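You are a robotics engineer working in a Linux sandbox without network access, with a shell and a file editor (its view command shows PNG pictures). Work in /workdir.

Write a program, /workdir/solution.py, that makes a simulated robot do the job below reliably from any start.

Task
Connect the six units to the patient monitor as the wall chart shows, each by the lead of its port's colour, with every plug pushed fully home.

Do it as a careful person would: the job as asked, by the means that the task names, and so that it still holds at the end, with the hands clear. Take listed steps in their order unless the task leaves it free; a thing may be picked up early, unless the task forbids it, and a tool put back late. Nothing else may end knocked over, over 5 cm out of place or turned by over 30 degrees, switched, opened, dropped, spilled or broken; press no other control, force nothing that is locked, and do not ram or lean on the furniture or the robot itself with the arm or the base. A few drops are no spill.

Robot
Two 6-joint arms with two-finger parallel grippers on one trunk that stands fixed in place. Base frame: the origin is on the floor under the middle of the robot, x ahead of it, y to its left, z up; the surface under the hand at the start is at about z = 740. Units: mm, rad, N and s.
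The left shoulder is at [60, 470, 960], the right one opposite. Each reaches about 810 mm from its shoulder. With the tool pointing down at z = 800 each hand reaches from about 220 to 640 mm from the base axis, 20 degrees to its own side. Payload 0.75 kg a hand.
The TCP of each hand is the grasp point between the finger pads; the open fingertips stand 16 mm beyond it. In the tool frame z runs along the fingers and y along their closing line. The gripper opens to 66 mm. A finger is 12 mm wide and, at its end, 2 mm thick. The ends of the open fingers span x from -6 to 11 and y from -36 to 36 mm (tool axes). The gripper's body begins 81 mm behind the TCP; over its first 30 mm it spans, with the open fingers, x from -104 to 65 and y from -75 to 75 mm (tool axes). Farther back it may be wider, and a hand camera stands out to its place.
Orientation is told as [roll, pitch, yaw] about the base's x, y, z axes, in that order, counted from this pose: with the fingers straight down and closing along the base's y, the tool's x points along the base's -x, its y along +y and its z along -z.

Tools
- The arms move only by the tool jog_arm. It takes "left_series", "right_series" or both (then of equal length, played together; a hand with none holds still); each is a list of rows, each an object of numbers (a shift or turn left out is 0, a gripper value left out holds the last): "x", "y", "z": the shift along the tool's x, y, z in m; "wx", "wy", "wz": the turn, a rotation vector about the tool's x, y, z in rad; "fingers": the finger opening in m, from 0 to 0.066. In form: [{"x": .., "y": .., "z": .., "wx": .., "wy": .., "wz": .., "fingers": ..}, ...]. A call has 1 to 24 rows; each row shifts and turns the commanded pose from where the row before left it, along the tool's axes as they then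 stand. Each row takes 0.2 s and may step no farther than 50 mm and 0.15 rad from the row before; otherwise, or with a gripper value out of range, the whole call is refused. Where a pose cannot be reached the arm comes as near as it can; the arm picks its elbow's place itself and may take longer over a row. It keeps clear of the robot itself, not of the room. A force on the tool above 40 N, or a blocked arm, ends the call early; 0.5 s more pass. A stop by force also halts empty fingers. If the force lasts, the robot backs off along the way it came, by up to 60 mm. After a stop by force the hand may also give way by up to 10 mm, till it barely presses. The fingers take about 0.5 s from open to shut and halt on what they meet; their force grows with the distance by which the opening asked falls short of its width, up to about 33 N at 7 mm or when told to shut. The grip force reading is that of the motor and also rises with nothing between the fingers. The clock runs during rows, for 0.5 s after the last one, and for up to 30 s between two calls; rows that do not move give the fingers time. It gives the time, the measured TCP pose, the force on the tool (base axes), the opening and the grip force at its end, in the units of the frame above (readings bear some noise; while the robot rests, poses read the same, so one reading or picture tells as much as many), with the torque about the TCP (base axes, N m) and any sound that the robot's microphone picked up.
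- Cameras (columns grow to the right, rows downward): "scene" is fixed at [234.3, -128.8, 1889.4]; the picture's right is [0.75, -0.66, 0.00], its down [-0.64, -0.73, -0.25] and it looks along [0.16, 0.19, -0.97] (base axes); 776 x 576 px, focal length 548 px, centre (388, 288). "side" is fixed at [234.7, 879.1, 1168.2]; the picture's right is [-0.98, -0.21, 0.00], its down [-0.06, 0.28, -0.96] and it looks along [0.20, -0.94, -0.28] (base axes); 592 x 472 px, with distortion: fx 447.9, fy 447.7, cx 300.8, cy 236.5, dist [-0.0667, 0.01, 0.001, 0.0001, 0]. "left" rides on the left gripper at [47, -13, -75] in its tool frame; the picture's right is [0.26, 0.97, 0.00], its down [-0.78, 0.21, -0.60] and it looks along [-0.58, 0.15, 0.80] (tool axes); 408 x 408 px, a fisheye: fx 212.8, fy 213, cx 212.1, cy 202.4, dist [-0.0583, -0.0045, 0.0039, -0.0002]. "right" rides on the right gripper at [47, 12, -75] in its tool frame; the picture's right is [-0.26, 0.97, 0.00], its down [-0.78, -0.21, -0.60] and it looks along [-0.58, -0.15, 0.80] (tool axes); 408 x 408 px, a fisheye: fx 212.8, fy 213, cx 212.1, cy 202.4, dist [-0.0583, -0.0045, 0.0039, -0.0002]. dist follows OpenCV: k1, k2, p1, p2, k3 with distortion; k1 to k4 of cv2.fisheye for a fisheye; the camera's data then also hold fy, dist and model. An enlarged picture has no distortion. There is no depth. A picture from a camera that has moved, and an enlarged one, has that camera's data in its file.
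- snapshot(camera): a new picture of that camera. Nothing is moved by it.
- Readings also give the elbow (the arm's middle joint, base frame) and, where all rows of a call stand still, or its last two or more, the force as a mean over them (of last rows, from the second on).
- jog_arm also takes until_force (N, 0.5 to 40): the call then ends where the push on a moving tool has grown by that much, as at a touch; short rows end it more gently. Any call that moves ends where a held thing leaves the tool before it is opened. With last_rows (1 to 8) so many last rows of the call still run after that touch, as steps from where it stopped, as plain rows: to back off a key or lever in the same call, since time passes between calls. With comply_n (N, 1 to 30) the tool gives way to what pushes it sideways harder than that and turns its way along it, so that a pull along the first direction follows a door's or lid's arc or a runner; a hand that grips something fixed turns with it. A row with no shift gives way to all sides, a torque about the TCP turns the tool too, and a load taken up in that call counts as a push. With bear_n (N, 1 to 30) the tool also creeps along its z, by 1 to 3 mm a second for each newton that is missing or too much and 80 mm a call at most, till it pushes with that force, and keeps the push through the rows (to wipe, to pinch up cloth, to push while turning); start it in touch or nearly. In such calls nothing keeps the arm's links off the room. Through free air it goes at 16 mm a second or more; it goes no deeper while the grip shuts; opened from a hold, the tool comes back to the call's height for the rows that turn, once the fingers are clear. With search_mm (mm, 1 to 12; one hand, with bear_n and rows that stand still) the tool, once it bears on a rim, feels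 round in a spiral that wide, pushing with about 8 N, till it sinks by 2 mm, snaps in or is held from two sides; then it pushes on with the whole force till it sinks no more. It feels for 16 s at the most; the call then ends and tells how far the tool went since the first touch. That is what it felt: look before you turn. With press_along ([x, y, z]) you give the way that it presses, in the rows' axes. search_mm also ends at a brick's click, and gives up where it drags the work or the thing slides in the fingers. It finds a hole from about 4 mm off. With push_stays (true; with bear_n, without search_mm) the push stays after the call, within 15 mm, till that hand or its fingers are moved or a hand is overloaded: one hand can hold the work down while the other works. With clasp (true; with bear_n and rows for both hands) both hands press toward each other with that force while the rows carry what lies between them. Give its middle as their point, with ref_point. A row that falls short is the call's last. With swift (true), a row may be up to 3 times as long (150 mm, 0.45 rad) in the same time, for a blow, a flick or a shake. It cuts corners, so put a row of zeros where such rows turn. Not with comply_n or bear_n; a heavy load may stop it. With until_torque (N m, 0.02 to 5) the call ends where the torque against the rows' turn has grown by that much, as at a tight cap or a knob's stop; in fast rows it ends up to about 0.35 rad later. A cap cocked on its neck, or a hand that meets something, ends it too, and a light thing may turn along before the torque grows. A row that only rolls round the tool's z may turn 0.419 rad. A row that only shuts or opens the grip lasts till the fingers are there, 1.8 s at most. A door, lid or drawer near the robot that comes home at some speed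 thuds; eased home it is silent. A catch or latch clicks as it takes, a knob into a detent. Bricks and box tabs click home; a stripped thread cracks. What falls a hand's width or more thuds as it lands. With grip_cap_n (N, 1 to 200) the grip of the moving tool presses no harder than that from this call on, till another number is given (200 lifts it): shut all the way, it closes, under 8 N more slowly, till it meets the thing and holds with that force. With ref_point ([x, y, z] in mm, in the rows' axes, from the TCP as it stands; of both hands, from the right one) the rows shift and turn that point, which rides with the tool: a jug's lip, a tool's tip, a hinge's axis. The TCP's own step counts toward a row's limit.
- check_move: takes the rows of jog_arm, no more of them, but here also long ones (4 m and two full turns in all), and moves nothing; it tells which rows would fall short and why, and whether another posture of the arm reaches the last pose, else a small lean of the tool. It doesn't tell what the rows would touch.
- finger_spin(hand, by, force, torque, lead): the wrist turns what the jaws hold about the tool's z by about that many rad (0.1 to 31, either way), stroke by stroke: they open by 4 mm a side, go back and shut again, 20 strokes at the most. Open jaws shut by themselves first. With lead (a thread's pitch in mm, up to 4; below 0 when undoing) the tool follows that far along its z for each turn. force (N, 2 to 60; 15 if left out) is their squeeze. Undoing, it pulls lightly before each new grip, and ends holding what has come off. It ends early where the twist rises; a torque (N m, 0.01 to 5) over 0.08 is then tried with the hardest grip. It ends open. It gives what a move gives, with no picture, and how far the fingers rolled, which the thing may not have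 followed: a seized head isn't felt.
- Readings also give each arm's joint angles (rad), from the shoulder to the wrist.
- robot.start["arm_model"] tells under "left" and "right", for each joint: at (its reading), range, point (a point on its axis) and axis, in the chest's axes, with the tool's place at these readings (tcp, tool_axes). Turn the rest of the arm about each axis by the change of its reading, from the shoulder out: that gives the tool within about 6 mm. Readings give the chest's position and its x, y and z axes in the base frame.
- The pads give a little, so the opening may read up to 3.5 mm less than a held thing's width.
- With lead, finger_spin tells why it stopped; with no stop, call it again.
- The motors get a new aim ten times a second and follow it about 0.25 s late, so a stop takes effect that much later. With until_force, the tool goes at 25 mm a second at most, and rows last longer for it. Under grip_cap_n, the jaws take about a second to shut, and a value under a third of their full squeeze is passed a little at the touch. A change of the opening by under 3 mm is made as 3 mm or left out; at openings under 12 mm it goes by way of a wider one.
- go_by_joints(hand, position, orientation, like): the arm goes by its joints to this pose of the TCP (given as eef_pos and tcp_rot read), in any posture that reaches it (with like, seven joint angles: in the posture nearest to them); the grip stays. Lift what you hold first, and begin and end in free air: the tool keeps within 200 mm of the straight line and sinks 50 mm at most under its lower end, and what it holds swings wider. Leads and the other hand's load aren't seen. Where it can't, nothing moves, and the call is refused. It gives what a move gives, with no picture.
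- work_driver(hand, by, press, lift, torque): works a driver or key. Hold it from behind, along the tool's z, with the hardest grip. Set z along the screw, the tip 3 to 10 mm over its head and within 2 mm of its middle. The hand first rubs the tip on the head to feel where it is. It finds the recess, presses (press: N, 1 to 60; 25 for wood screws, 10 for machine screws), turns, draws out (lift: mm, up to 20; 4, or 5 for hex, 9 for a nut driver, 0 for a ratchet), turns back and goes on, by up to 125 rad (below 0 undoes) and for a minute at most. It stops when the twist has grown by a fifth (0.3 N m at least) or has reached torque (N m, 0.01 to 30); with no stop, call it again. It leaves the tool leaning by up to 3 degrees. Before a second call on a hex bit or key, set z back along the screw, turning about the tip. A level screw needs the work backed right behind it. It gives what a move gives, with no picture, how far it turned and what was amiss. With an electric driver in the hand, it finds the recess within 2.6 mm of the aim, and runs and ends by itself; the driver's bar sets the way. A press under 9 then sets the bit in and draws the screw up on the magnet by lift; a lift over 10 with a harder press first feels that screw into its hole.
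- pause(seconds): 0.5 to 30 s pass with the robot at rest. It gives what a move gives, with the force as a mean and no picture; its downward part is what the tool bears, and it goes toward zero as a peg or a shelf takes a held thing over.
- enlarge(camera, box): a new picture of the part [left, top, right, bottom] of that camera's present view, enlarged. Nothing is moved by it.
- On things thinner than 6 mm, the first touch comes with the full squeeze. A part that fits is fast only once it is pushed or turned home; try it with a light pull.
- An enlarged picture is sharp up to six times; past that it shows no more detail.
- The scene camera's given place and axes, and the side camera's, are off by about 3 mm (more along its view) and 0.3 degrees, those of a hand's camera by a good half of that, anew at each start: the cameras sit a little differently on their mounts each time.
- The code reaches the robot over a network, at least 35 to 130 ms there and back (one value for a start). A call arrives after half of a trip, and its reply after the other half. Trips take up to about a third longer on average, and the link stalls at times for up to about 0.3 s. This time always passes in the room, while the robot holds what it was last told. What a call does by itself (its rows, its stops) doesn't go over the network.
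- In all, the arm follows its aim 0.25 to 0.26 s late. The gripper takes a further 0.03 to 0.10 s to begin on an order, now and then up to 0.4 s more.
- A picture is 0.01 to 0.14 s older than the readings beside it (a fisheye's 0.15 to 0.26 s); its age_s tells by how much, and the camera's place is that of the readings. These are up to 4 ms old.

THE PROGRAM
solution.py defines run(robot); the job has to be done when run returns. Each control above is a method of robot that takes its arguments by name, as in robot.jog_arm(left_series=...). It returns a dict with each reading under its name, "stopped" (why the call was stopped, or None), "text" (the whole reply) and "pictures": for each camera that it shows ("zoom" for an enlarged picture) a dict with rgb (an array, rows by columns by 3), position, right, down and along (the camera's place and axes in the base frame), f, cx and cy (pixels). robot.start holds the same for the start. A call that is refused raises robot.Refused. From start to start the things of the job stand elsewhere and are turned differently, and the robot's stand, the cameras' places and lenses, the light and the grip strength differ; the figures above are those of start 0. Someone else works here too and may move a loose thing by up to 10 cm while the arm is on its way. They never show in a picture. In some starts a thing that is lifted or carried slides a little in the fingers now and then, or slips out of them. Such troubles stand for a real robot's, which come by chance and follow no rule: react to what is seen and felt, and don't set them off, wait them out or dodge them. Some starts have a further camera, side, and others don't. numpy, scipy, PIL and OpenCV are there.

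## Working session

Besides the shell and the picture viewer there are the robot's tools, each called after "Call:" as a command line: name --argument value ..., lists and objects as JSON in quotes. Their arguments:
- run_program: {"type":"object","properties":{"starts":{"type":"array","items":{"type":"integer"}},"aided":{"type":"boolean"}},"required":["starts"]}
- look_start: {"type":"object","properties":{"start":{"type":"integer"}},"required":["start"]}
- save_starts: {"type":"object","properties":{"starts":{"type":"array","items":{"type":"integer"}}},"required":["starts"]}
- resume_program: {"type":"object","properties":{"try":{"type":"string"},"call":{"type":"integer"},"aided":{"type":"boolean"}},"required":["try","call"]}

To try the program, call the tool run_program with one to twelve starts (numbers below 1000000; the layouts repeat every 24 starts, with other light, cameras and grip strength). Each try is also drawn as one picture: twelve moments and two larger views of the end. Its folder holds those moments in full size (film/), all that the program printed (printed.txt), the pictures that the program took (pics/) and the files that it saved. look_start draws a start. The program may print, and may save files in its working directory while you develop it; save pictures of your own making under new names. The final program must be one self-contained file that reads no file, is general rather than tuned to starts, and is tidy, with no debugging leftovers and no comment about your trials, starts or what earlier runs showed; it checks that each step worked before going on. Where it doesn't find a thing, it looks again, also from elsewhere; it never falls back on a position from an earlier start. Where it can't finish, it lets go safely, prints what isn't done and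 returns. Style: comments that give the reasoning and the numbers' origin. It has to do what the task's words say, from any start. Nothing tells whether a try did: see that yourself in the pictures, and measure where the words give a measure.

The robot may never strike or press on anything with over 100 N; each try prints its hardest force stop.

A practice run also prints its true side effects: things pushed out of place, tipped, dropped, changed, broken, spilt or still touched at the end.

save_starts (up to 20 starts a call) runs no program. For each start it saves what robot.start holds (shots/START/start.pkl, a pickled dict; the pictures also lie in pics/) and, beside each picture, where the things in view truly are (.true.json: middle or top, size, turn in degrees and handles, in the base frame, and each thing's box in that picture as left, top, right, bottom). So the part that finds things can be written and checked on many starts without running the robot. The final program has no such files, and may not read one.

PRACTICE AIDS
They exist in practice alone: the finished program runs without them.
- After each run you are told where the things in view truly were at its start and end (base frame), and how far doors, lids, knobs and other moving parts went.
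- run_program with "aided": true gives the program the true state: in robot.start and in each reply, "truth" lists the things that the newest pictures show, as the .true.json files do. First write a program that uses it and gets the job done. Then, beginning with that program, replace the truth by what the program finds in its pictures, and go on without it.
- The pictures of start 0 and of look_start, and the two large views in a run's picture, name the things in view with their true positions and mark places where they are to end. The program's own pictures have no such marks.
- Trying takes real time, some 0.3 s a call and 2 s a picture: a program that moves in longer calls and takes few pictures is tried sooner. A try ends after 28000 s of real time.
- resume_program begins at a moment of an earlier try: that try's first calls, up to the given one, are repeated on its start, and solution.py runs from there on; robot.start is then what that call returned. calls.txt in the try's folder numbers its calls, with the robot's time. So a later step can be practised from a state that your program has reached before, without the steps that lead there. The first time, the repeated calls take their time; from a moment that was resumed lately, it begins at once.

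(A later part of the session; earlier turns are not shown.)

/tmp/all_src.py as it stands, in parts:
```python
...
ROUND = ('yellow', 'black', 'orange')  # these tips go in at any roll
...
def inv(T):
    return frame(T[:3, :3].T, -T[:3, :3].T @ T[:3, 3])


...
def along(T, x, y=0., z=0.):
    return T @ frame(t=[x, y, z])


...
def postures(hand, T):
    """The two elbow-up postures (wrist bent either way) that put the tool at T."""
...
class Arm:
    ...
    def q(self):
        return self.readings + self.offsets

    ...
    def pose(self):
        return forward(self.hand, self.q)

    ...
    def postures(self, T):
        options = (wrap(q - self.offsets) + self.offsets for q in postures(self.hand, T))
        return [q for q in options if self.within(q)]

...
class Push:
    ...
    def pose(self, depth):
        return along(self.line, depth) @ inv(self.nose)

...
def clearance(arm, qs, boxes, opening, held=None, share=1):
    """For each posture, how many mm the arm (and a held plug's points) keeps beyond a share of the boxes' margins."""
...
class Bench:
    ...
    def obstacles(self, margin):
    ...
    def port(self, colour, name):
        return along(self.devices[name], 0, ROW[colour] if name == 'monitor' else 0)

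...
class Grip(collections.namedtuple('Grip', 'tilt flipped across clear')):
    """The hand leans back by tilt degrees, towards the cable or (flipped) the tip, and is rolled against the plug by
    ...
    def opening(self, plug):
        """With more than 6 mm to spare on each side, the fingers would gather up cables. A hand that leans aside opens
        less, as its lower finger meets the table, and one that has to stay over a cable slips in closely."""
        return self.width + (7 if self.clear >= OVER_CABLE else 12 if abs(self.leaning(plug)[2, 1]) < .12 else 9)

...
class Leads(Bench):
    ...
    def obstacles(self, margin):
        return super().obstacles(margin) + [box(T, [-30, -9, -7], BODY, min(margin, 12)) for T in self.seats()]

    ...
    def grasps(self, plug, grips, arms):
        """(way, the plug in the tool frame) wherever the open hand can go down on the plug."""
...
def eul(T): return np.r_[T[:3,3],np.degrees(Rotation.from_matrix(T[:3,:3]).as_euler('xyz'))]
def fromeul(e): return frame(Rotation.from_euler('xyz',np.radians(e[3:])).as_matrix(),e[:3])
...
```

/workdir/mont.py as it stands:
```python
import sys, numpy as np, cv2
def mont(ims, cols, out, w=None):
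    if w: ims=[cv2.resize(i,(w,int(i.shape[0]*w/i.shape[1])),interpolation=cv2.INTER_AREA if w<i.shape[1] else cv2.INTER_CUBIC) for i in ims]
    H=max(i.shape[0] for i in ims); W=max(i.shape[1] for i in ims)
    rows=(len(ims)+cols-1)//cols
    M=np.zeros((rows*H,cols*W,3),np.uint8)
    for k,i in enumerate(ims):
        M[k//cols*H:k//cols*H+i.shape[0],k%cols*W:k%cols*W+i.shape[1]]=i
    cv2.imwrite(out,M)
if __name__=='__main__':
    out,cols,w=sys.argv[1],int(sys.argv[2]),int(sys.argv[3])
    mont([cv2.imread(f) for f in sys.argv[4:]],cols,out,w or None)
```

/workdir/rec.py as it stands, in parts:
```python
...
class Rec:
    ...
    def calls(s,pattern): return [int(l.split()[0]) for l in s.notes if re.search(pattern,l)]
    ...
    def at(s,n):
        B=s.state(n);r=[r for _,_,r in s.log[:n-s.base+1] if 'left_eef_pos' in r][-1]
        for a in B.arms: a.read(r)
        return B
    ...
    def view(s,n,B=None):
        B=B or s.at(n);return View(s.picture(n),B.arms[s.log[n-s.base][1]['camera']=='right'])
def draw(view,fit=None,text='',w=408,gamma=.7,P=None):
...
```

View /workdir/v/a.png

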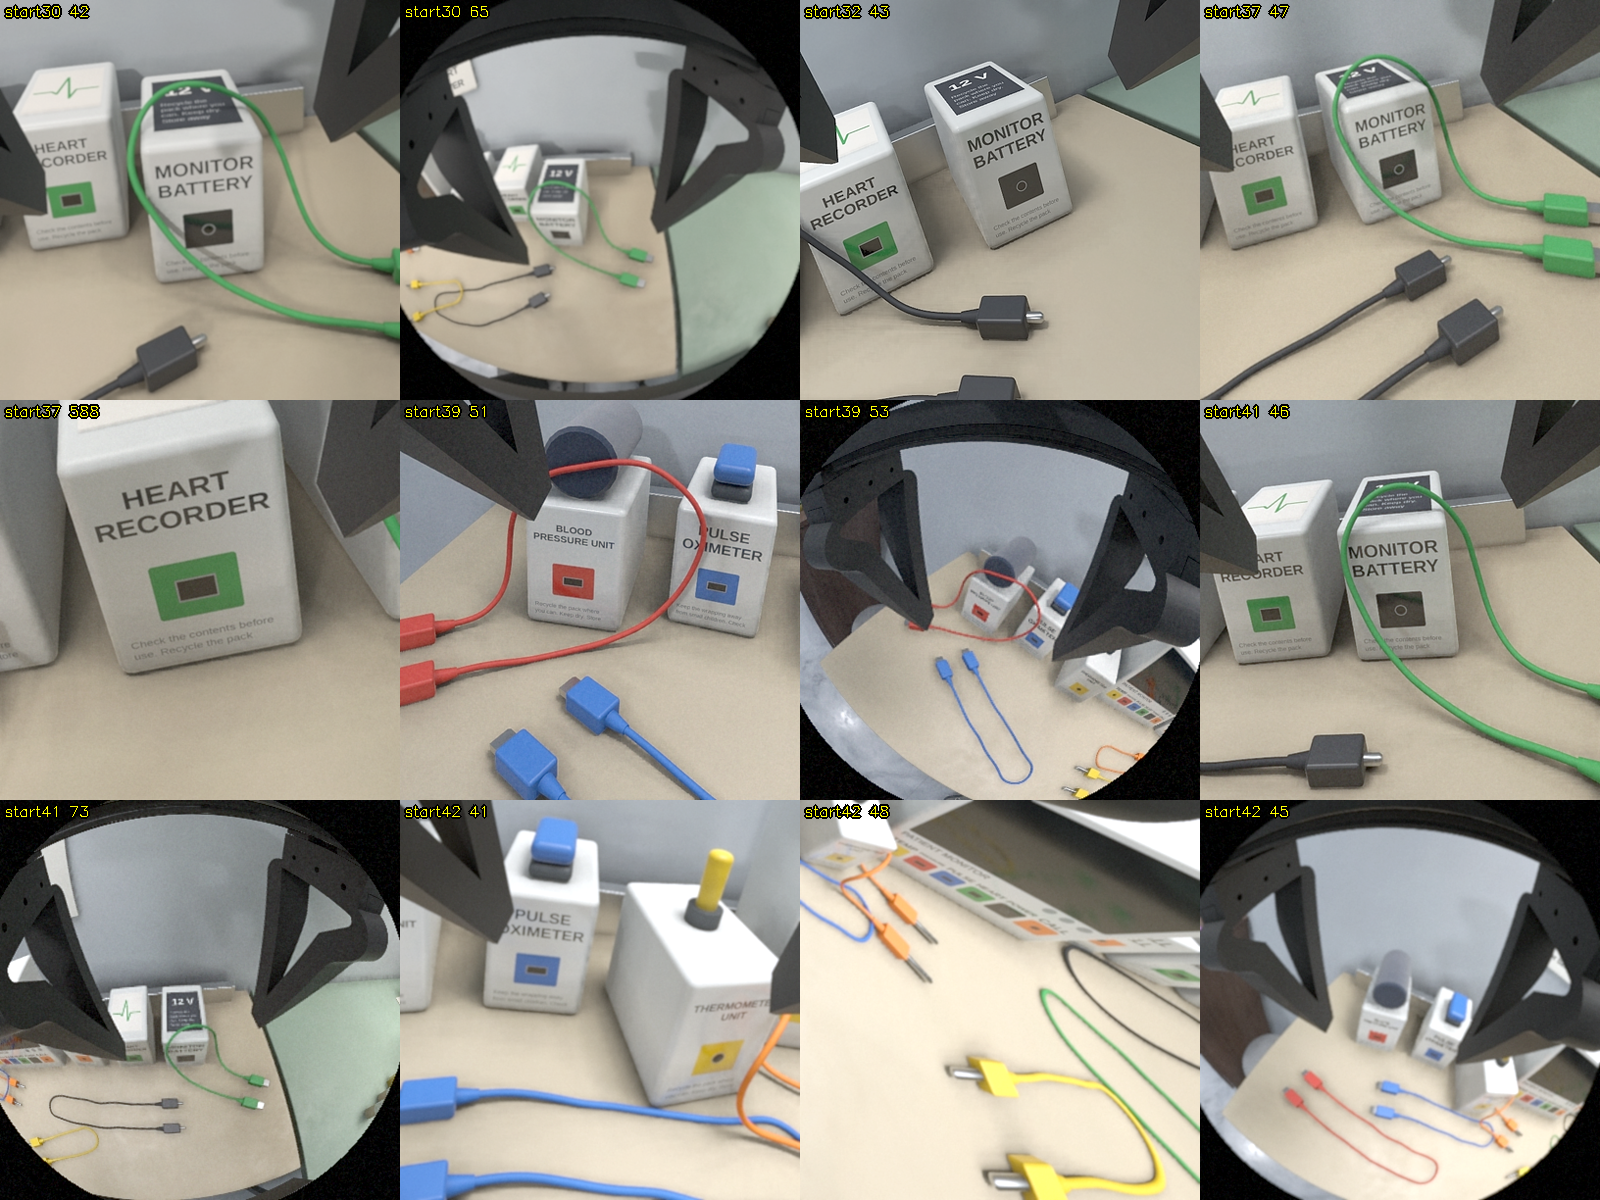

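```bash
cd /workdir && export OMP_NUM_THREADS=1; cat > t32.py <<'E'
from rec import *
ims=[]
for run,col in [('039_start24','orange'),('039_start24','yellow'),('039_start26','yellow'),('039_start27','orange'),('039_start30','orange'),('039_start31','orange'),('039_start31','yellow'),('039_start33','orange'),('039_start41','orange'),('036_start10','blue'),('036_start1','orange'),('039_start33','blue'),('039_start26','black'),('039_start26','green'),('039_start28','orange')]:
    R=Rec(run);n=R.calls('  fit '+col)[0];ims.append(draw(R.view(n),None,run[4:]+' %d'%n,320))
mont(ims,5,'v/a.png')
for run,n,c,name in [('039_start27',259,'orange','monitor'),('039_start30',192,'orange','orange'),('039_start41',335,'yellow','yellow')]:
    R=Rec(run);B=R.at(n+2);e=np.array([float(x) for x in [l for l in R.notes if l.startswith('%d CHECK'%n)][0].split('[')[1].split(']')[0].split()])
    T=along(B.port(c,name),-14)@fromeul(e);print(run,eul(inv(B.devices['monitor'])@T).round())
    for across in (0,-e[3]/2,-e[3]):
      for tilt in (35,45,52,60):
        g=Grip(tilt,False,across,5);tool=g.pose(T,B.table)
        print('  ',across,tilt,[(a.hand[0],round(q[4],2),round(clearance(a,q,B.obstacles(0),g.opening(T))[0])) for a in B.arms for q in a.postures(tool)],len(list(B.grasps(T,[g],B.arms))))
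E
python3 t32.py | sed 's/np.float64//g'
```

```text
039_start27 [-21. -89.  -0.  30.   0.  -1.]
   0 35 [('r', (0.24), 1), ('r', (-0.24), 1)] 0
   0 45 [('r', (0.46), 1), ('r', (-0.46), 1)] 0
   0 52 [('r', (-0.62), 1)] 0
   0 60 [('r', (-0.79), 1)] 0
   -14.95 35 [('r', (0.51), -8), ('r', (-0.51), -8)] 0
   -14.95 45 [('r', (0.59), 3), ('r', (-0.59), 3)] 2
   -14.95 52 [('r', (0.7), 3), ('r', (-0.7), 3)] 2
   -14.95 60 [('r', (0.83), 3), ('r', (-0.83), 3)] 2
   -29.9 35 [('r', (0.84), -8), ('r', (-0.84), -8)] 0
   -29.9 45 [('r', (0.83), 4), ('r', (-0.83), 4)] 2
   -29.9 52 [('r', (0.87), 4), ('r', (-0.87), 4)] 2
   -29.9 60 [('r', (0.95), 4), ('r', (-0.95), 4)] 2
039_start30 [ -30. -205.    1.  -30.    0.   11.]
   0 35 [('l', (0.65), 2), ('l', (-0.65), 2), ('r', (1.09), 2), ('r', (-1.09), 2)] 0
   0 45 [('l', (0.75), 1), ('l', (-0.75), 1), ('r', (1.0), 1), ('r', (-1.0), 1)] 0
   0 52 [('r', (0.98), 1), ('r', (-0.98), 1)] 0
   0 60 [('r', (1.0), 1), ('r', (-1.0), 1)] 0
   14.9 35 [('r', (0.81), 3), ('r', (-0.81), 3)] 2
   14.9 45 [('r', (0.77), 3), ('r', (-0.77), 3)] 2
   14.9 52 [('r', (0.79), 3), ('r', (-0.79), 3)] 2
   14.9 60 [('r', (0.86), 3), ('r', (-0.86), 3)] 2
   29.8 35 [('r', (0.51), 5), ('r', (-0.51), 5)] 2
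   29.8 45 [('r', (0.53), 5), ('r', (-0.53), 5)] 2
   29.8 52 [('r', (0.62), 5), ('r', (-0.62), 5)] 2
   29.8 60 [('r', (0.76), 5), ('r', (-0.76), 5)] 2
039_start41 [-25. 197.   1.  28.  -0.  -3.]
   0 35 [('l', (1.14), 1), ('l', (-1.14), 1)] 0
   0 45 [('l', (0.99), 1), ('l', (-0.99), 1)] 0
   0 52 [('l', (0.93), 1), ('l', (-0.93), 1)] 0
   0 60 [('l', (0.92), 2), ('l', (-0.92), 2)] 0
   -14.0 35 [('l', (0.87), 3), ('l', (-0.87), 3)] 2
   -14.0 45 [('l', (0.76), 3), ('l', (-0.76), 3)] 2
   -14.0 52 [('l', (0.74), 3), ('l', (-0.74), 3)] 2
   -14.0 60 [('l', (0.77), 3), ('l', (-0.77), 3)] 2
   -28.0 35 [('l', (0.59), 5), ('l', (-0.59), 5)] 2
   -28.0 45 [('l', (0.52), 5), ('l', (-0.52), 5)] 2
   -28.0 52 [('l', (0.55), 5), ('l', (-0.55), 5)] 2
   -28.0 60 [('l', (0.65), 5), ('l', (-0.65), 5)] 2
```

View /workdir/v/a.png

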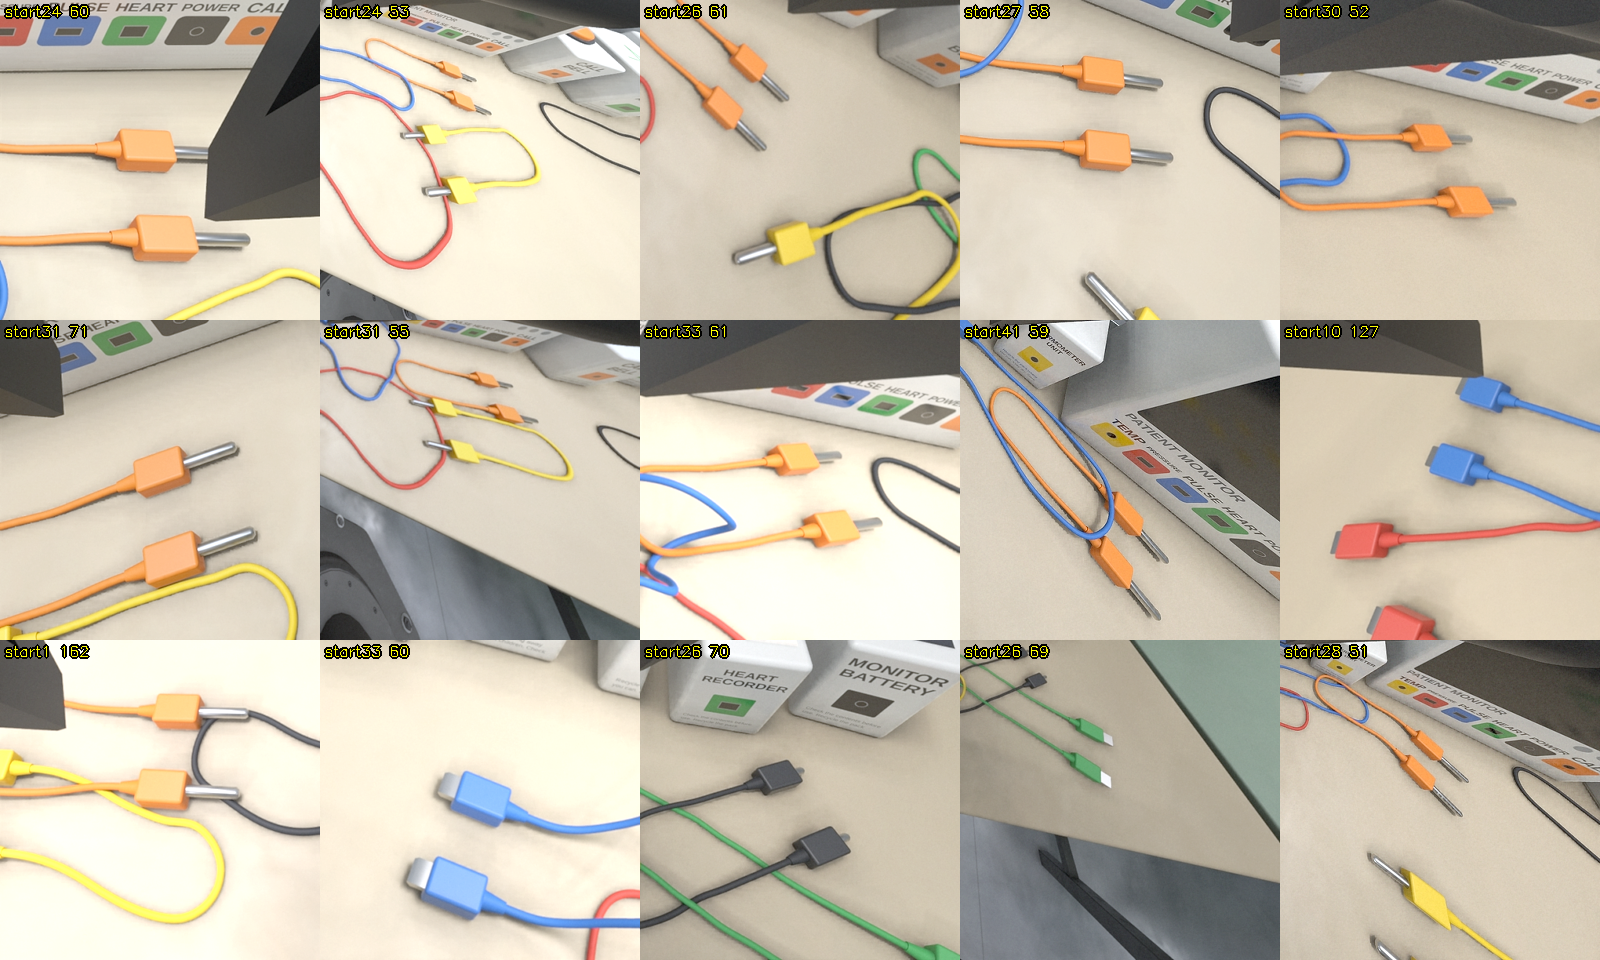

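```bash
cd /workdir && export OMP_NUM_THREADS=1; cat > t33.py <<'E'
import glob,re,sys
for d in sorted(glob.glob('runs/%s_*'%sys.argv[1])):
    L=[re.sub(r'\s+',' ',l).replace('[ ','[') for l in open(d+'/notes.txt')];out=[]
    for i,l in enumerate(L):
        if ' pivoted' in l:
            w=[x for x in L[:i] if ' ROUND' in x or ' ASKEW' in x][-1];h=next((x for x in L[i:] if 'in hand' in x),None)
            if h and 'ROUND' in w:
                e=h.split('[')[1].split(']')[0].split();g=w.split('[')[2].split();out.append('%s%s t%s a%s F%s: x%s z%s p%s'%(w.split()[2][:3],w.split()[3][0],g[0],g[2],l.split()[3],e[0],e[2],e[4]))
    print(d[-2:],' | '.join(out))
E
python3 t33.py 039; cat t27.py | head -20; python3 t27.py 039
```

```text
24 orao t-25 a0 F3.8: x3.6 z-0.2 p-0.7 | blam t0 a12 F3.6: x2.9 z0.4 p-1.3
26 orao t0 a0 F4.7: x3.3 z0. p-4.7 | yely t20 a0 F4.0: x2.2 z1.4 p2.4 | yelm t0 a-20 F3.6: x3.5 z-0.1 p-0.3 | redm t0 a12 F3.7: x1.5 z0.8 p-1.9 | redr t0 a20 F3.5: x2.3 z-0.1 p-0.1
27 orao t-25 a0 F4.3: x2.8 z3. p-4.6 | yely t0 a0 F4.5: x1.6 z0.3 p-3. | blum t30 a-12 F2.9: x0. z1.4 p-0.3 | blam t0 a12 F3.4: x1.1 z5.2 p-12.1
28 yely t0 a0 F4.2: x2.5 z3.6 p-10.1 | blum t30 a-12 F3.3: x1.1 z3.2 p-0.7 | blam t0 a0 F3.7: x3.7 z3.6 p-13.3
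30 yely t0 a20 F4.1: x2.2 z-0.1 p-0.7 | blum t30 a20 F3.8: x0.6 z1.4 p-0.4 | greg t0 a0 F4.8: x2.4 z4.3 p-12.8
31 orao t0 a0 F3.3: x2.1 z-0.5 p-0.4 | grem t30 a-20 F4.7: x13.2 z-5.7 p-5.3 | grem t30 a-12 F3.8: x2.4 z0.7 p-0.8
32 orao t-25 a0 F4.1: x5.5 z1.4 p-2.6 | yely t0 a0 F3.7: x0.4 z3.2 p-6.4 | blum t0 a-12 F3.6: x1.9 z4.5 p-9.6
33 orao t0 a0 F3.5: x1.4 z3.5 p-11.1 | yely t0 a12 F3.3: x1.4 z0.6 p-0.3
37 orao t0 a0 F3.1: x1.1 z1.7 p-0.4 | yely t0 a0 F3.4: x-0.8 z3.5 p2. | redr t-25 a0 F2.6: x1.6 z3.3 p2.3 | grem t20 a0 F3.3: x1.1 z3.7 p-2.9 | greg t20. a-64. F2.7: x5.9 z2.7 p0.9
39 yelm t30 a12 F3.1: x1.9 z1.7 p-0.2 | orao t0 a0 F3.0: x0.7 z3.4 p-8.
41 orao t0 a0 F3.3: x1.7 z0.8 p-5.4 | blub t20 a0 F2.5: x0.4 z-1.3 p-0.6 | blum t0 a0 F2.7: x3.3 z3.2 p-15.3 | blum t45. a-75. F4.6: x9.8 z3.9 p5.6
42 yely t0 a0 F4.5: x0.5 z4.6 p1.5 | blam t0 a12 F3.0: x3.7 z4.3 p-7.6
import re,sys,glob,numpy as np
for d in sorted(glob.glob('runs/%s*'%sys.argv[1]),key=lambda d:int(d.split('start')[1])):
    out=[];last=None
    for l in open(d+'/notes.txt'):
        m=re.match(r'\d+\s+push (\S+) (\S+) \[(.*?)\] \[(.*?)\]',l)
        if m: last=m
        m=re.match(r'(\d+) (HOME|STUCK|MISSED|AGAIN) (\w+) ?(\w*)',l)
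        if m: out.append('%s%s%s/%d'%(m[3][0]+m[3][-1],'M' if m[4]=='monitor' else 'U',last[2],np.linalg.norm(np.array(last[4].split(),float)))+('' if m[2]=='HOME' else '<%s %s %s>'%(m[2],m[1],last[3].split()[0])))
    print(d.split('start')[1],*out)
24 oeU29/28 oeM20/25 ywU29/35 ywM17/21 beM17/21 beU17/27 rdM12/20 rdU17/27 bkM17/17 bkU20/27 gnM17/32 gnU20/26
26 oeU26/35 oeM20/25 ywU17/28 ywM17/19 beM7/22<MISSED 434 0.7> beM17/20 beU17/21 rdM7/17<MISSED 519 1.> rdM20/30 rdU20/22 bkM20/30 bkU29/37<STUCK 661 3.1> bkU29/33 gnM17/23 gnU32/37<STUCK 777 10.9> heU23/27<AGAIN 794 15.>
27 oeU20/27 oeM32/36<STUCK 254 23.8> ywU26/32 ywM20/25 beM17/26 beU17/23 rdM12/20 rdU20/28 bkM23/26 bkU17/23 gnM17/14 gnU12/13
28 oeU20/25 oeM20/22 ywU17/23 ywM20/26 beM20/22 beU17/27 rdM20/26 rdU20/27 bkM23/32 bkU20/26 gnM12/18 gnU20/22
30 oeU35/28<STUCK 187 23.2> oeM26/34<STUCK 226 20.8> skU32/33<AGAIN 247 22.5> skU35/35<AGAIN 268 23.2> ywU17/21 ywM12/19 beU17/25 beM35/35<STUCK 502 7.1> beM17/21 rdM17/19 rdU17/21 bkM17/20 bkU17/20 gnM17/22 gnU20/24 heU29/29<AGAIN 880 30.4> skU35/35<AGAIN 913 31.6>
31 oeU20/24 oeM20/31 ywU17/20 ywM23/30 beM17/29 beU20/23 rdM17/26 rdU23/24 gnM17/21 gnU23/31 bkM20/27 bkU20/22
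32 oeU23/29 oeM23/33 ywU20/19 ywM26/31 beM17/28 beU17/25 rdM17/25 rdU20/24 gnM17/30 gnU29/33 bkM17/25 bkU26/34
33 oeU17/35 oeM23/26 ywU23/27 ywM20/23
37 oeU17/22 oeM12/19 ywU23/22 ywM26/38<STUCK 307 20.6> skU32/37<AGAIN 328 25.2> heU23/24<AGAIN 345 29.1> beM17/28 beU17/24 rdM7/15<MISSED 455 0.6> rdM20/24 rdU12/19 bkM23/27 bkU17/24 gnM20/37<STUCK 637 11.6> skU29/28<AGAIN 658 10.9> skU23/38<AGAIN 675 9.8>
39 ywU17/25 ywM20/25 oeU23/32
41 oeU23/26 oeM23/29 ywU35/26<STUCK 329 25.> ywM17/28 beU23/27
42 oeU20/25 oeM20/23 ywU23/29 ywM20/23 beM12/21 beU20/23 rdM17/20 rdU12/18 bkM17/28 bkU23/24 gnU2/21
```

```bash
cd /workdir && wc -l src/*.py exp/*.py && cat src/m1_geom.py src/m3_arm.py
```

```text
   187 src/m1_geom.py
   461 src/m2_vision.py
   237 src/m3_arm.py
   141 src/m4_room.py
   235 src/m5_scene.py
   370 src/m6_ways.py
   481 src/m7_job.py
    31 exp/common.py
     8 exp/e10.py
    15 exp/e11.py
     8 exp/e12.py
     6 exp/e14.py
    21 exp/e4.py
     8 exp/e5.py
    11 exp/e6.py
     5 exp/e7.py
    15 exp/e8.py
    10 exp/e9.py
    48 exp/log.py
  2298 total
import collections
import itertools

import cv2
import numpy as np
from scipy.spatial import ConvexHull
from scipy.spatial.transform import Rotation

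# ---------------------------------------------------------------- the things
# Sizes are in mm, measured in calibrated pictures. A device's frame lies on its face at the middle of its
# port (of the row of ports, for the monitor), x into the device, z up. A plug's frame lies in the middle of
# its body, x towards the tip.
TABLE = 740.
PORT_HEIGHT = 40.
PLATE = (30., 26.)                  # the coloured plate round each port
ROW = {'yellow': 90., 'red': 54., 'blue': 18., 'green': -18., 'black': -54., 'orange': -90.}  # plates on the monitor
COLOURS = tuple(ROW)
BODY = np.array([14., 9., 7.])      # half sizes of a plug's body
RELIEF = 12.                        # the cone between body and cable
TIP = {'yellow': 30., 'red': 9., 'blue': 9., 'green': 13., 'black': 9.5, 'orange': 30.}
SHORT = ('yellow', 'orange')           # these leads are 300 mm long, the others 500
ROUND = ('yellow', 'black', 'orange')  # these tips go in at any roll


# ---------------------------------------------------------------- poses
def frame(R=np.eye(3), t=(0, 0, 0)):
    T = np.eye(4)
    T[:3, :3], T[:3, 3] = R, t
    return T


def turn(v):
    return cv2.Rodrigues(np.array(v, float))[0]


def turn_of(R):
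    return Rotation.from_matrix(R).as_rotvec()


def inv(T):
    return frame(T[:3, :3].T, -T[:3, :3].T @ T[:3, 3])


def apply(T, P):
    return np.asarray(P, float) @ T[:3, :3].T + T[:3, 3]


def norm(v):
    return np.linalg.norm(v, axis=-1)


def unit(v):
    return v / (norm(v)[..., None] + 1e-12)


def wrap(a):
    return (a + np.pi) % (2 * np.pi) - np.pi


def nudge(T, d):
    """T shifted by d[:3] and turned by d[3:], in its own axes."""
    return T @ frame(turn(d[3:]), d[:3])


def offset(A, B):
    """The nudge that takes A to B."""
    D = inv(A) @ B
    return np.r_[D[:3, 3], turn_of(D[:3, :3])]


def adjoint(T):
    """Rewrites a small nudge of the frame T as one of the frame that T is given in."""
    R = T[:3, :3]
    return np.block([[R, np.cross(T[:3, 3], R.T).T], [np.zeros((3, 3)), R]])


def shifted(T, d):
    return frame(T[:3, :3], T[:3, 3] + d)


def along(T, x, y=0., z=0.):
    return T @ frame(t=[x, y, z])


def upright(p, yaw):
    return frame(turn([0, 0, yaw]), p)


def yaw_of(T):
    return np.arctan2(T[1, 0], T[0, 0])


def roll_of(T):
    return np.arctan2(T[2, 1], T[2, 2])


def rolled(T, angle):
    return T @ frame(turn([angle, 0, 0]))


def level(T):
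    return upright(T[:3, 3], yaw_of(T))


def raised(T, height):
    return shifted(T, [0, 0, height])


def lattice(*axes):
    return np.array(list(itertools.product(*axes)), float)


def spread(*sigma):
    return np.diag(np.square(sigma))


# ---------------------------------------------------------------- the arms' geometry
# Link lengths, joint senses and ranges are those of robot.start["arm_model"].
DOWN = np.diag([-1., 1., -1.])
SHOULDER = {'left': np.array([60., 470., 960.]), 'right': np.array([60., -470., 960.])}
SENSE = {'left': np.array([-1., 1., 1., -1., 1., -1.]), 'right': np.ones(6)}
UPPER, FORE, HAND = np.array([59.55, 0., 300.]), 300., 199.75
LOW = np.array([-3.05, -1.81, .04, -3.05, -1.83, -3.05])
HIGH = np.array([3.05, 1.22, 3.10, 3.05, 2.19, 3.05])


def about(axis, angle):
    """Turns about a coordinate axis, for an array of angles."""
    i, j = (axis + 1) % 3, (axis + 2) % 3
    R = np.zeros(np.shape(angle) + (3, 3))
    R[..., axis, axis] = 1
    R[..., i, i] = R[..., j, j] = np.cos(angle)
    R[..., j, i] = np.sin(angle)
    R[..., i, j] = -R[..., j, i]
    return R


def links(hand, q):
    """For joint angles q[..., 6]: a point on each joint's axis, these axes, the tool's axes and the TCP."""
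    upper = about(2, q[..., 0]) @ about(1, q[..., 1])
    fore = upper @ about(1, q[..., 2]) @ about(2, q[..., 3])
    R = fore @ about(1, q[..., 4]) @ about(2, q[..., 5])
    elbow = SHOULDER[hand] + upper @ UPPER
    wrist = elbow + FORE * fore[..., 2]
    zero = 0 * elbow
    points = np.stack([zero + SHOULDER[hand]] * 2 + [elbow] + [wrist] * 3, -2)
    axes = np.stack([zero + [0, 0, 1], upper[..., 1], upper[..., 1], fore[..., 2], fore[..., 1], R[..., 2]], -2)
    return points, axes, R, wrist + HAND * R[..., 2]


def forward(hand, q):
    return frame(*links(hand, q)[2:])


def jacobian(hand, q):
    """The tool's nudge for each radian of each joint."""
    points, axes, R, tcp = links(hand, q)
    return np.vstack([R.T @ np.cross(axes, tcp - points).T, R.T @ axes.T])


def postures(hand, T):
    """The two elbow-up postures (wrist bent either way) that put the tool at T."""
    w = T[:3, 3] - HAND * T[:3, 2] - SHOULDER[hand]
    upper, lean = norm(UPPER), np.arctan2(UPPER[0], UPPER[2])
    c = (w @ w - upper ** 2 - FORE ** 2) / (2 * upper * FORE)
    if abs(c) > .995:
        return []
    bend, waist = np.arccos(c), np.arctan2(w[1], w[0])
    shoulder = np.arctan2(np.hypot(w[0], w[1]), w[2]) - np.arctan2(FORE * np.sin(bend), upper + FORE * c) - lean
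    M = (about(2, waist) @ about(1, shoulder + bend + lean)).T @ T[:3, :3]
    wrist = np.arccos(np.clip(M[2, 2], -1, 1))
    return [np.array([waist, shoulder, bend + lean, np.arctan2(s * M[1, 2], s * M[0, 2]), s * wrist,
                      np.arctan2(s * M[2, 1], -s * M[2, 0])]) for s in (1, -1)]


def nearest(hand, T, q):
    return min((q + wrap(s - q) for s in postures(hand, T)), key=lambda s: np.abs(s - q).sum(), default=None)


def weight_torque(hand, q):
    """N m that gravity puts on each joint, from rough masses (kg) of upper arm, forearm and hand."""
    points, axes, R, tcp = links(hand, q)
    torque = np.zeros(6)
    for mass, place, joints in ((.8, .3 * points[1] + .7 * points[2], 2), (.75, .47 * points[2] + .53 * points[3], 3),
                                (1., tcp - 110 * R[:, 2] - 10 * R[:, 0], 6)):
        torque[:joints] += (np.cross(place - points, [0, 0, -9.81e-3 * mass]) * axes).sum(1)[:joints]
    return torque
from m2_vision import *

# ---------------------------------------------------------------- driving an arm
# The joints are springs with friction. Fitted to command minus reading over many postures: the sag for each
# N m of weight, and the play that friction adds either way (a fixed part, and one for each N m), all in rad.
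SAG = np.array([0, 2.2, 2., 12, 5, 0]) / 1e3
PLAY = np.array([2., 3.5, 4.5, 3, 3.5, 3.7]) / 1e3
PLAY_PER_TORQUE = np.array([0, 1.25, 1.2, 0, 0, 0]) / 1e3


class Trouble(Exception):
    """A step did not work; the job goes on by another way."""


class Arm:
    """One arm. q and pose are true values: the readings plus the joints' zero errors (offsets)."""
    gains = np.ones(3)  # of its camera's red, green and blue
    snapped = False     # whether a plug was heard to snap in since the last push began

    def __init__(self, robot, hand):
        self.robot, self.hand, self.side = robot, hand, np.sign(SHOULDER[hand][1])
        self.offsets = np.zeros(6)
        self.read(robot.start)
        self.given_mount = self.mount = inv(self.pose) @ camera_pose(robot.start['pictures'][hand])
        self.lens = robot.start['pictures'][hand]
        self.aim = self.readings.copy()  # the command, as joint readings
        self.slack = np.zeros(6)         # where each joint stands within its play
        self.held = None                 # the pose of a held plug in the tool frame

    @property
    def q(self):
        return self.readings + self.offsets

    @property
    def pose(self):
        return forward(self.hand, self.q)

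    def read(self, reply):
        """The pose reading is finer than the joint readings, which only settle the wrist's posture."""
        h = self.hand
        pose = frame(Rotation.from_euler('xyz', reply[h + '_tcp_rot']).as_matrix() @ DOWN, reply[h + '_eef_pos'])
        q = np.array(reply[h + '_joint angles'])[[0, 1, 3, 4, 5, 6]] * SENSE[h]
        scale = np.array([1, 1, 1, 300, 300, 300])
        J = jacobian(h, q) * scale[:, None]
        self.readings = q + np.linalg.solve(J.T @ J + 900 * np.eye(6), J.T @ (scale * offset(forward(h, q), pose)))
        self.opening = reply[h + '_grip_width']
        self.force = np.array(reply.get(h + '_mean force', reply[h + '_ft_force']), float)
        self.reply = reply

    def give(self, q):
        torque = weight_torque(self.hand, q)
        return -SAG * torque, .9 * (PLAY + PLAY_PER_TORQUE * np.abs(torque))

    def send(self, aims, rest=1, fingers=None, **options):
        """Runs through joint commands as rows, then rests. Fingers close on the way, but open only at its end."""
        aims = list(aims) + [aims[-1] if len(aims) else self.aim] * rest
        while aims:
            # A call that ends with a straight wrist lets its two roll joints wander, so none is cut there.
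            count = len(aims) if len(aims) <= 24 else max(range(16, 25), key=lambda n: min(abs(aims[n - 1][4]), .3))
            rows = []
            for aim in aims[:count]:
                step = offset(forward(self.hand, self.aim), forward(self.hand, aim)) / [1e3, 1e3, 1e3, 1, 1, 1]
                rows.append(dict(zip(('x', 'y', 'z', 'wx', 'wy', 'wz'), step.round(7).tolist())))
                play = self.give(aim)[1]
                self.slack, self.aim = np.clip(self.slack + aim - self.aim, -play, play), aim
            if fingers is not None:
                for row in rows[0 if fingers < self.opening else max(0, len(aims) - rest):]:
                    row['fingers'] = fingers / 1e3
            self.move(self.robot.jog_arm, **{self.hand + '_series': rows}, **options)
            aims = aims[count:]

    def steps(self, aims, stride):
        """The joint path through aims, cut into rows of at most stride mm and 0.13 rad."""
        path = [self.aim]
        for aim in aims:
            start = path[-1]
            for n in itertools.count(int(np.abs(aim - start).max() / .2) + 1):
                qs = np.linspace(start, aim, n + 1)
                R, tcp = links(self.hand, qs)[2:]
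                if norm(np.diff(tcp, axis=0)).max() < stride and norm(np.diff(R, axis=0)).max() < .1:
                    break
            path += list(qs[1:])
        return path[1:]

    def swing(self, route, stride=44, **options):
        """Goes through free air by straight stretches in joint space."""
        aims, last = [], self.q
        for q in route:
            sag, play = self.give(q)
            aims.append(q - self.offsets + sag + play * np.clip((q - last) / .02, -1, 1))
            last = q
        self.send(self.steps(aims, stride), **options)

    def follow(self, q, poses):
        """Postures along straight lines from the posture q through the poses; None where the arm cannot follow."""
        path = [q]
        for T in poses:
            start = forward(self.hand, path[-1])
            d = offset(start, T)
            n = int(max(norm(d[:3]) / 15, norm(d[3:]) / .08)) + 1
            for i in range(n):
                path.append(nearest(self.hand, nudge(start, d * (i + 1) / n), path[-1]))
                if path[-1] is None or not self.within(path[-1], .03):
                    return None
        return path[1:]

    def aims_to(self, T):
        """Commands that go straight to T. They keep the present lead over the arm, and take up the play of each
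        joint that has to turn back, so that the tool does not drift sideways while that joint sticks."""
        aims, last, slack, path = [], self.q, self.slack, self.follow(self.q, [T])
        if path is None:
            raise Trouble(f'the {self.hand} arm cannot follow a line')
        lead = self.aim - self.q - self.give(self.q)[0] - slack
        for q in path:
            sag, play = self.give(q)
            slack = slack + (play * np.sign(q - last) - slack) * ramp(np.abs(q - last), .0008, .002)
            aims.append(q + lead + sag + slack)
            last = q
        return aims

    def glide(self, T, stride=16, **options):
        self.send(self.steps(self.aims_to(T), stride), **options)

    def creep(self, T):
        """A short move to T. Rows scatter by a millimetre or two; an absolute command hardly does."""
        self.command(self.aims_to(T)[-1])

    def grip(self, opening, force=200):
        self.send([], rest=4, fingers=opening, grip_cap_n=force)

    def command(self, aim):
        """Sets the joints' command outright, after which it is known exactly."""
        T, play = forward(self.hand, aim), self.give(aim)[1]
        angles = Rotation.from_matrix(T[:3, :3] @ DOWN).as_euler('xyz')
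        self.slack, self.aim = np.clip(self.slack + aim - self.aim, -play, play), aim
        self.move(self.robot.go_by_joints, hand=self.hand, position=T[:3, 3].tolist(), orientation=angles.tolist(),
                  like=np.insert(aim * SENSE[self.hand], 2, 0).tolist())

    def relax(self):
        """Takes the command back to where the arm is, so that it stops pushing and will not spring forward."""
        self.command(self.readings + self.give(self.q)[0])
        self.slack = np.zeros(6)

    def move(self, control, **arguments):
        try:
            self.read(control(**arguments))
        except self.robot.Refused as refusal:
            raise Trouble(f'a move of the {self.hand} arm was refused: {refusal}') from None
        self.snapped |= 'heard: snap' in self.reply['text']
        short = any('out of reach' in key for key in self.reply)
        if self.reply['stopped'] or short or np.abs(self.aim - self.readings).max() > .6:
            self.aim = self.readings.copy()
            raise Trouble(f'the {self.hand} arm was stopped: {self.reply["stopped"] or "out of reach"}')

    def within(self, q, margin=.1):
        """The shoulder's range limits the reach at table height, so it is used almost to its end."""
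        readings, margins = q - self.offsets, margin * np.array([1, .4, 1, 1, 1, 1])
        return ((readings > LOW + margins) & (readings < HIGH - margins)).all(-1)

    def postures(self, T):
        options = (wrap(q - self.offsets) + self.offsets for q in postures(self.hand, T))
        return [q for q in options if self.within(q)]

    def view(self, point=None, radius=40):
        """The whole fisheye picture, or an enlarged one of radius mm round a point."""
        if point is None:
            return View(self.robot.snapshot(camera=self.hand)['pictures'][self.hand], self)
        # The enlargement is a flat picture that takes in all of the box, so the box is found from its corners.
        lens = View(self.lens, self)
        middle = apply(inv(lens.pose), point)
        reach = radius * norm(middle) / middle[2]
        corners = middle + reach * np.array([[-1, -1, 0], [-1, 1, 0], [1, -1, 0], [1, 1, 0]])
        corners = lens.project(apply(lens.pose, corners))
        width = int(lens.size.min())
        half = int(np.clip(np.abs(corners - corners.mean(0)).mean(), width / 12, width / 4))
        u, v = np.clip(corners.mean(0), half + width / 9, width * 8 / 9 - half).astype(int).tolist()
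        reply = self.robot.enlarge(camera=self.hand, box=[u - half, v - half, u + half, v + half])
        return View(reply['pictures']['zoom'], self)


class Push:
    """A straight push: takes a frame of the tool (its nose) along the x axis of the frame line."""
    SOFTNESS = np.array([14., 3, 4, 14, 6, 14]) / 1e3  # rad that each joint gives to a N m
    WAIST_LEAD = .095                                  # at 0.12 rad the robot takes the arm for blocked

    def __init__(self, arm, nose, line):
        self.arm, self.nose, self.line = arm, nose, line
        self.lead, arm.snapped = arm.aim - arm.q, False

    @property
    def point(self):
        return (self.arm.pose @ self.nose)[:3, 3]

    @property
    def tip(self):
        return apply(inv(self.line), self.point)

    def pose(self, depth):
        return along(self.line, depth) @ inv(self.nose)

    def posture(self, depth):
        q = nearest(self.arm.hand, self.pose(depth), self.arm.q)
        if q is None:
            raise Trouble(f'the {self.arm.hand} arm cannot reach so far')
        return q

    def line_up(self, gaps):
        """In even steps forward the joints' friction stays the same, and the lead that it takes can be learnt."""
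        self.arm.glide(self.pose(-gaps[0]))
        self.arm.creep(self.pose(-gaps[1]))
        self.lead = self.arm.aim - self.arm.q
        for gap in gaps[2:]:
            self.arm.command(self.posture(-gap) + self.lead)
            self.lead += .5 * (self.arm.aim - self.arm.q - self.lead)
            note('   gap', gap, self.tip.round(1))  # DEV

    def step(self, length, force, slant=0.):
        """Goes on by length, pressing with force (and slant times as much to the left); gives the way made.

        The waist is twenty times softer than the arm is along its reach, so a command straight ahead would press
        away from the shoulder. Each joint is therefore led by what it gives under the force. What the waist may
        not take of it is made up along the reach.
        """
        depth, point = self.tip[0], self.point
        points, axes, _, _ = links(self.arm.hand, self.arm.q)
        give = self.SOFTNESS[:, None] * np.cross(axes, point - points) * force / 1e3
        outward = (point - points[0]) * [1, 1, 0]
        straight = give @ level(self.line)[:3, :3] @ [1, slant, 0]
        reaching = give @ outward / (outward @ self.line[:3, 0])
        share = self.WAIST_LEAD / max(abs(straight[0]), self.WAIST_LEAD)
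        self.arm.command(self.posture(depth + length) + self.lead + share * straight + (1 - share) * reaching)
        note('   push', length, force, eul(inv(self.line) @ self.arm.pose @ self.nose).round(1), (self.arm.force @ self.line[:3, :3]).round(), '%.2f' % share, self.arm.opening, *extra(self.arm.reply))  # DEV
        return self.tip[0] - depth

    def withdraw(self, length):
        self.arm.relax()
        self.arm.glide(self.pose(self.tip[0] - length))
```

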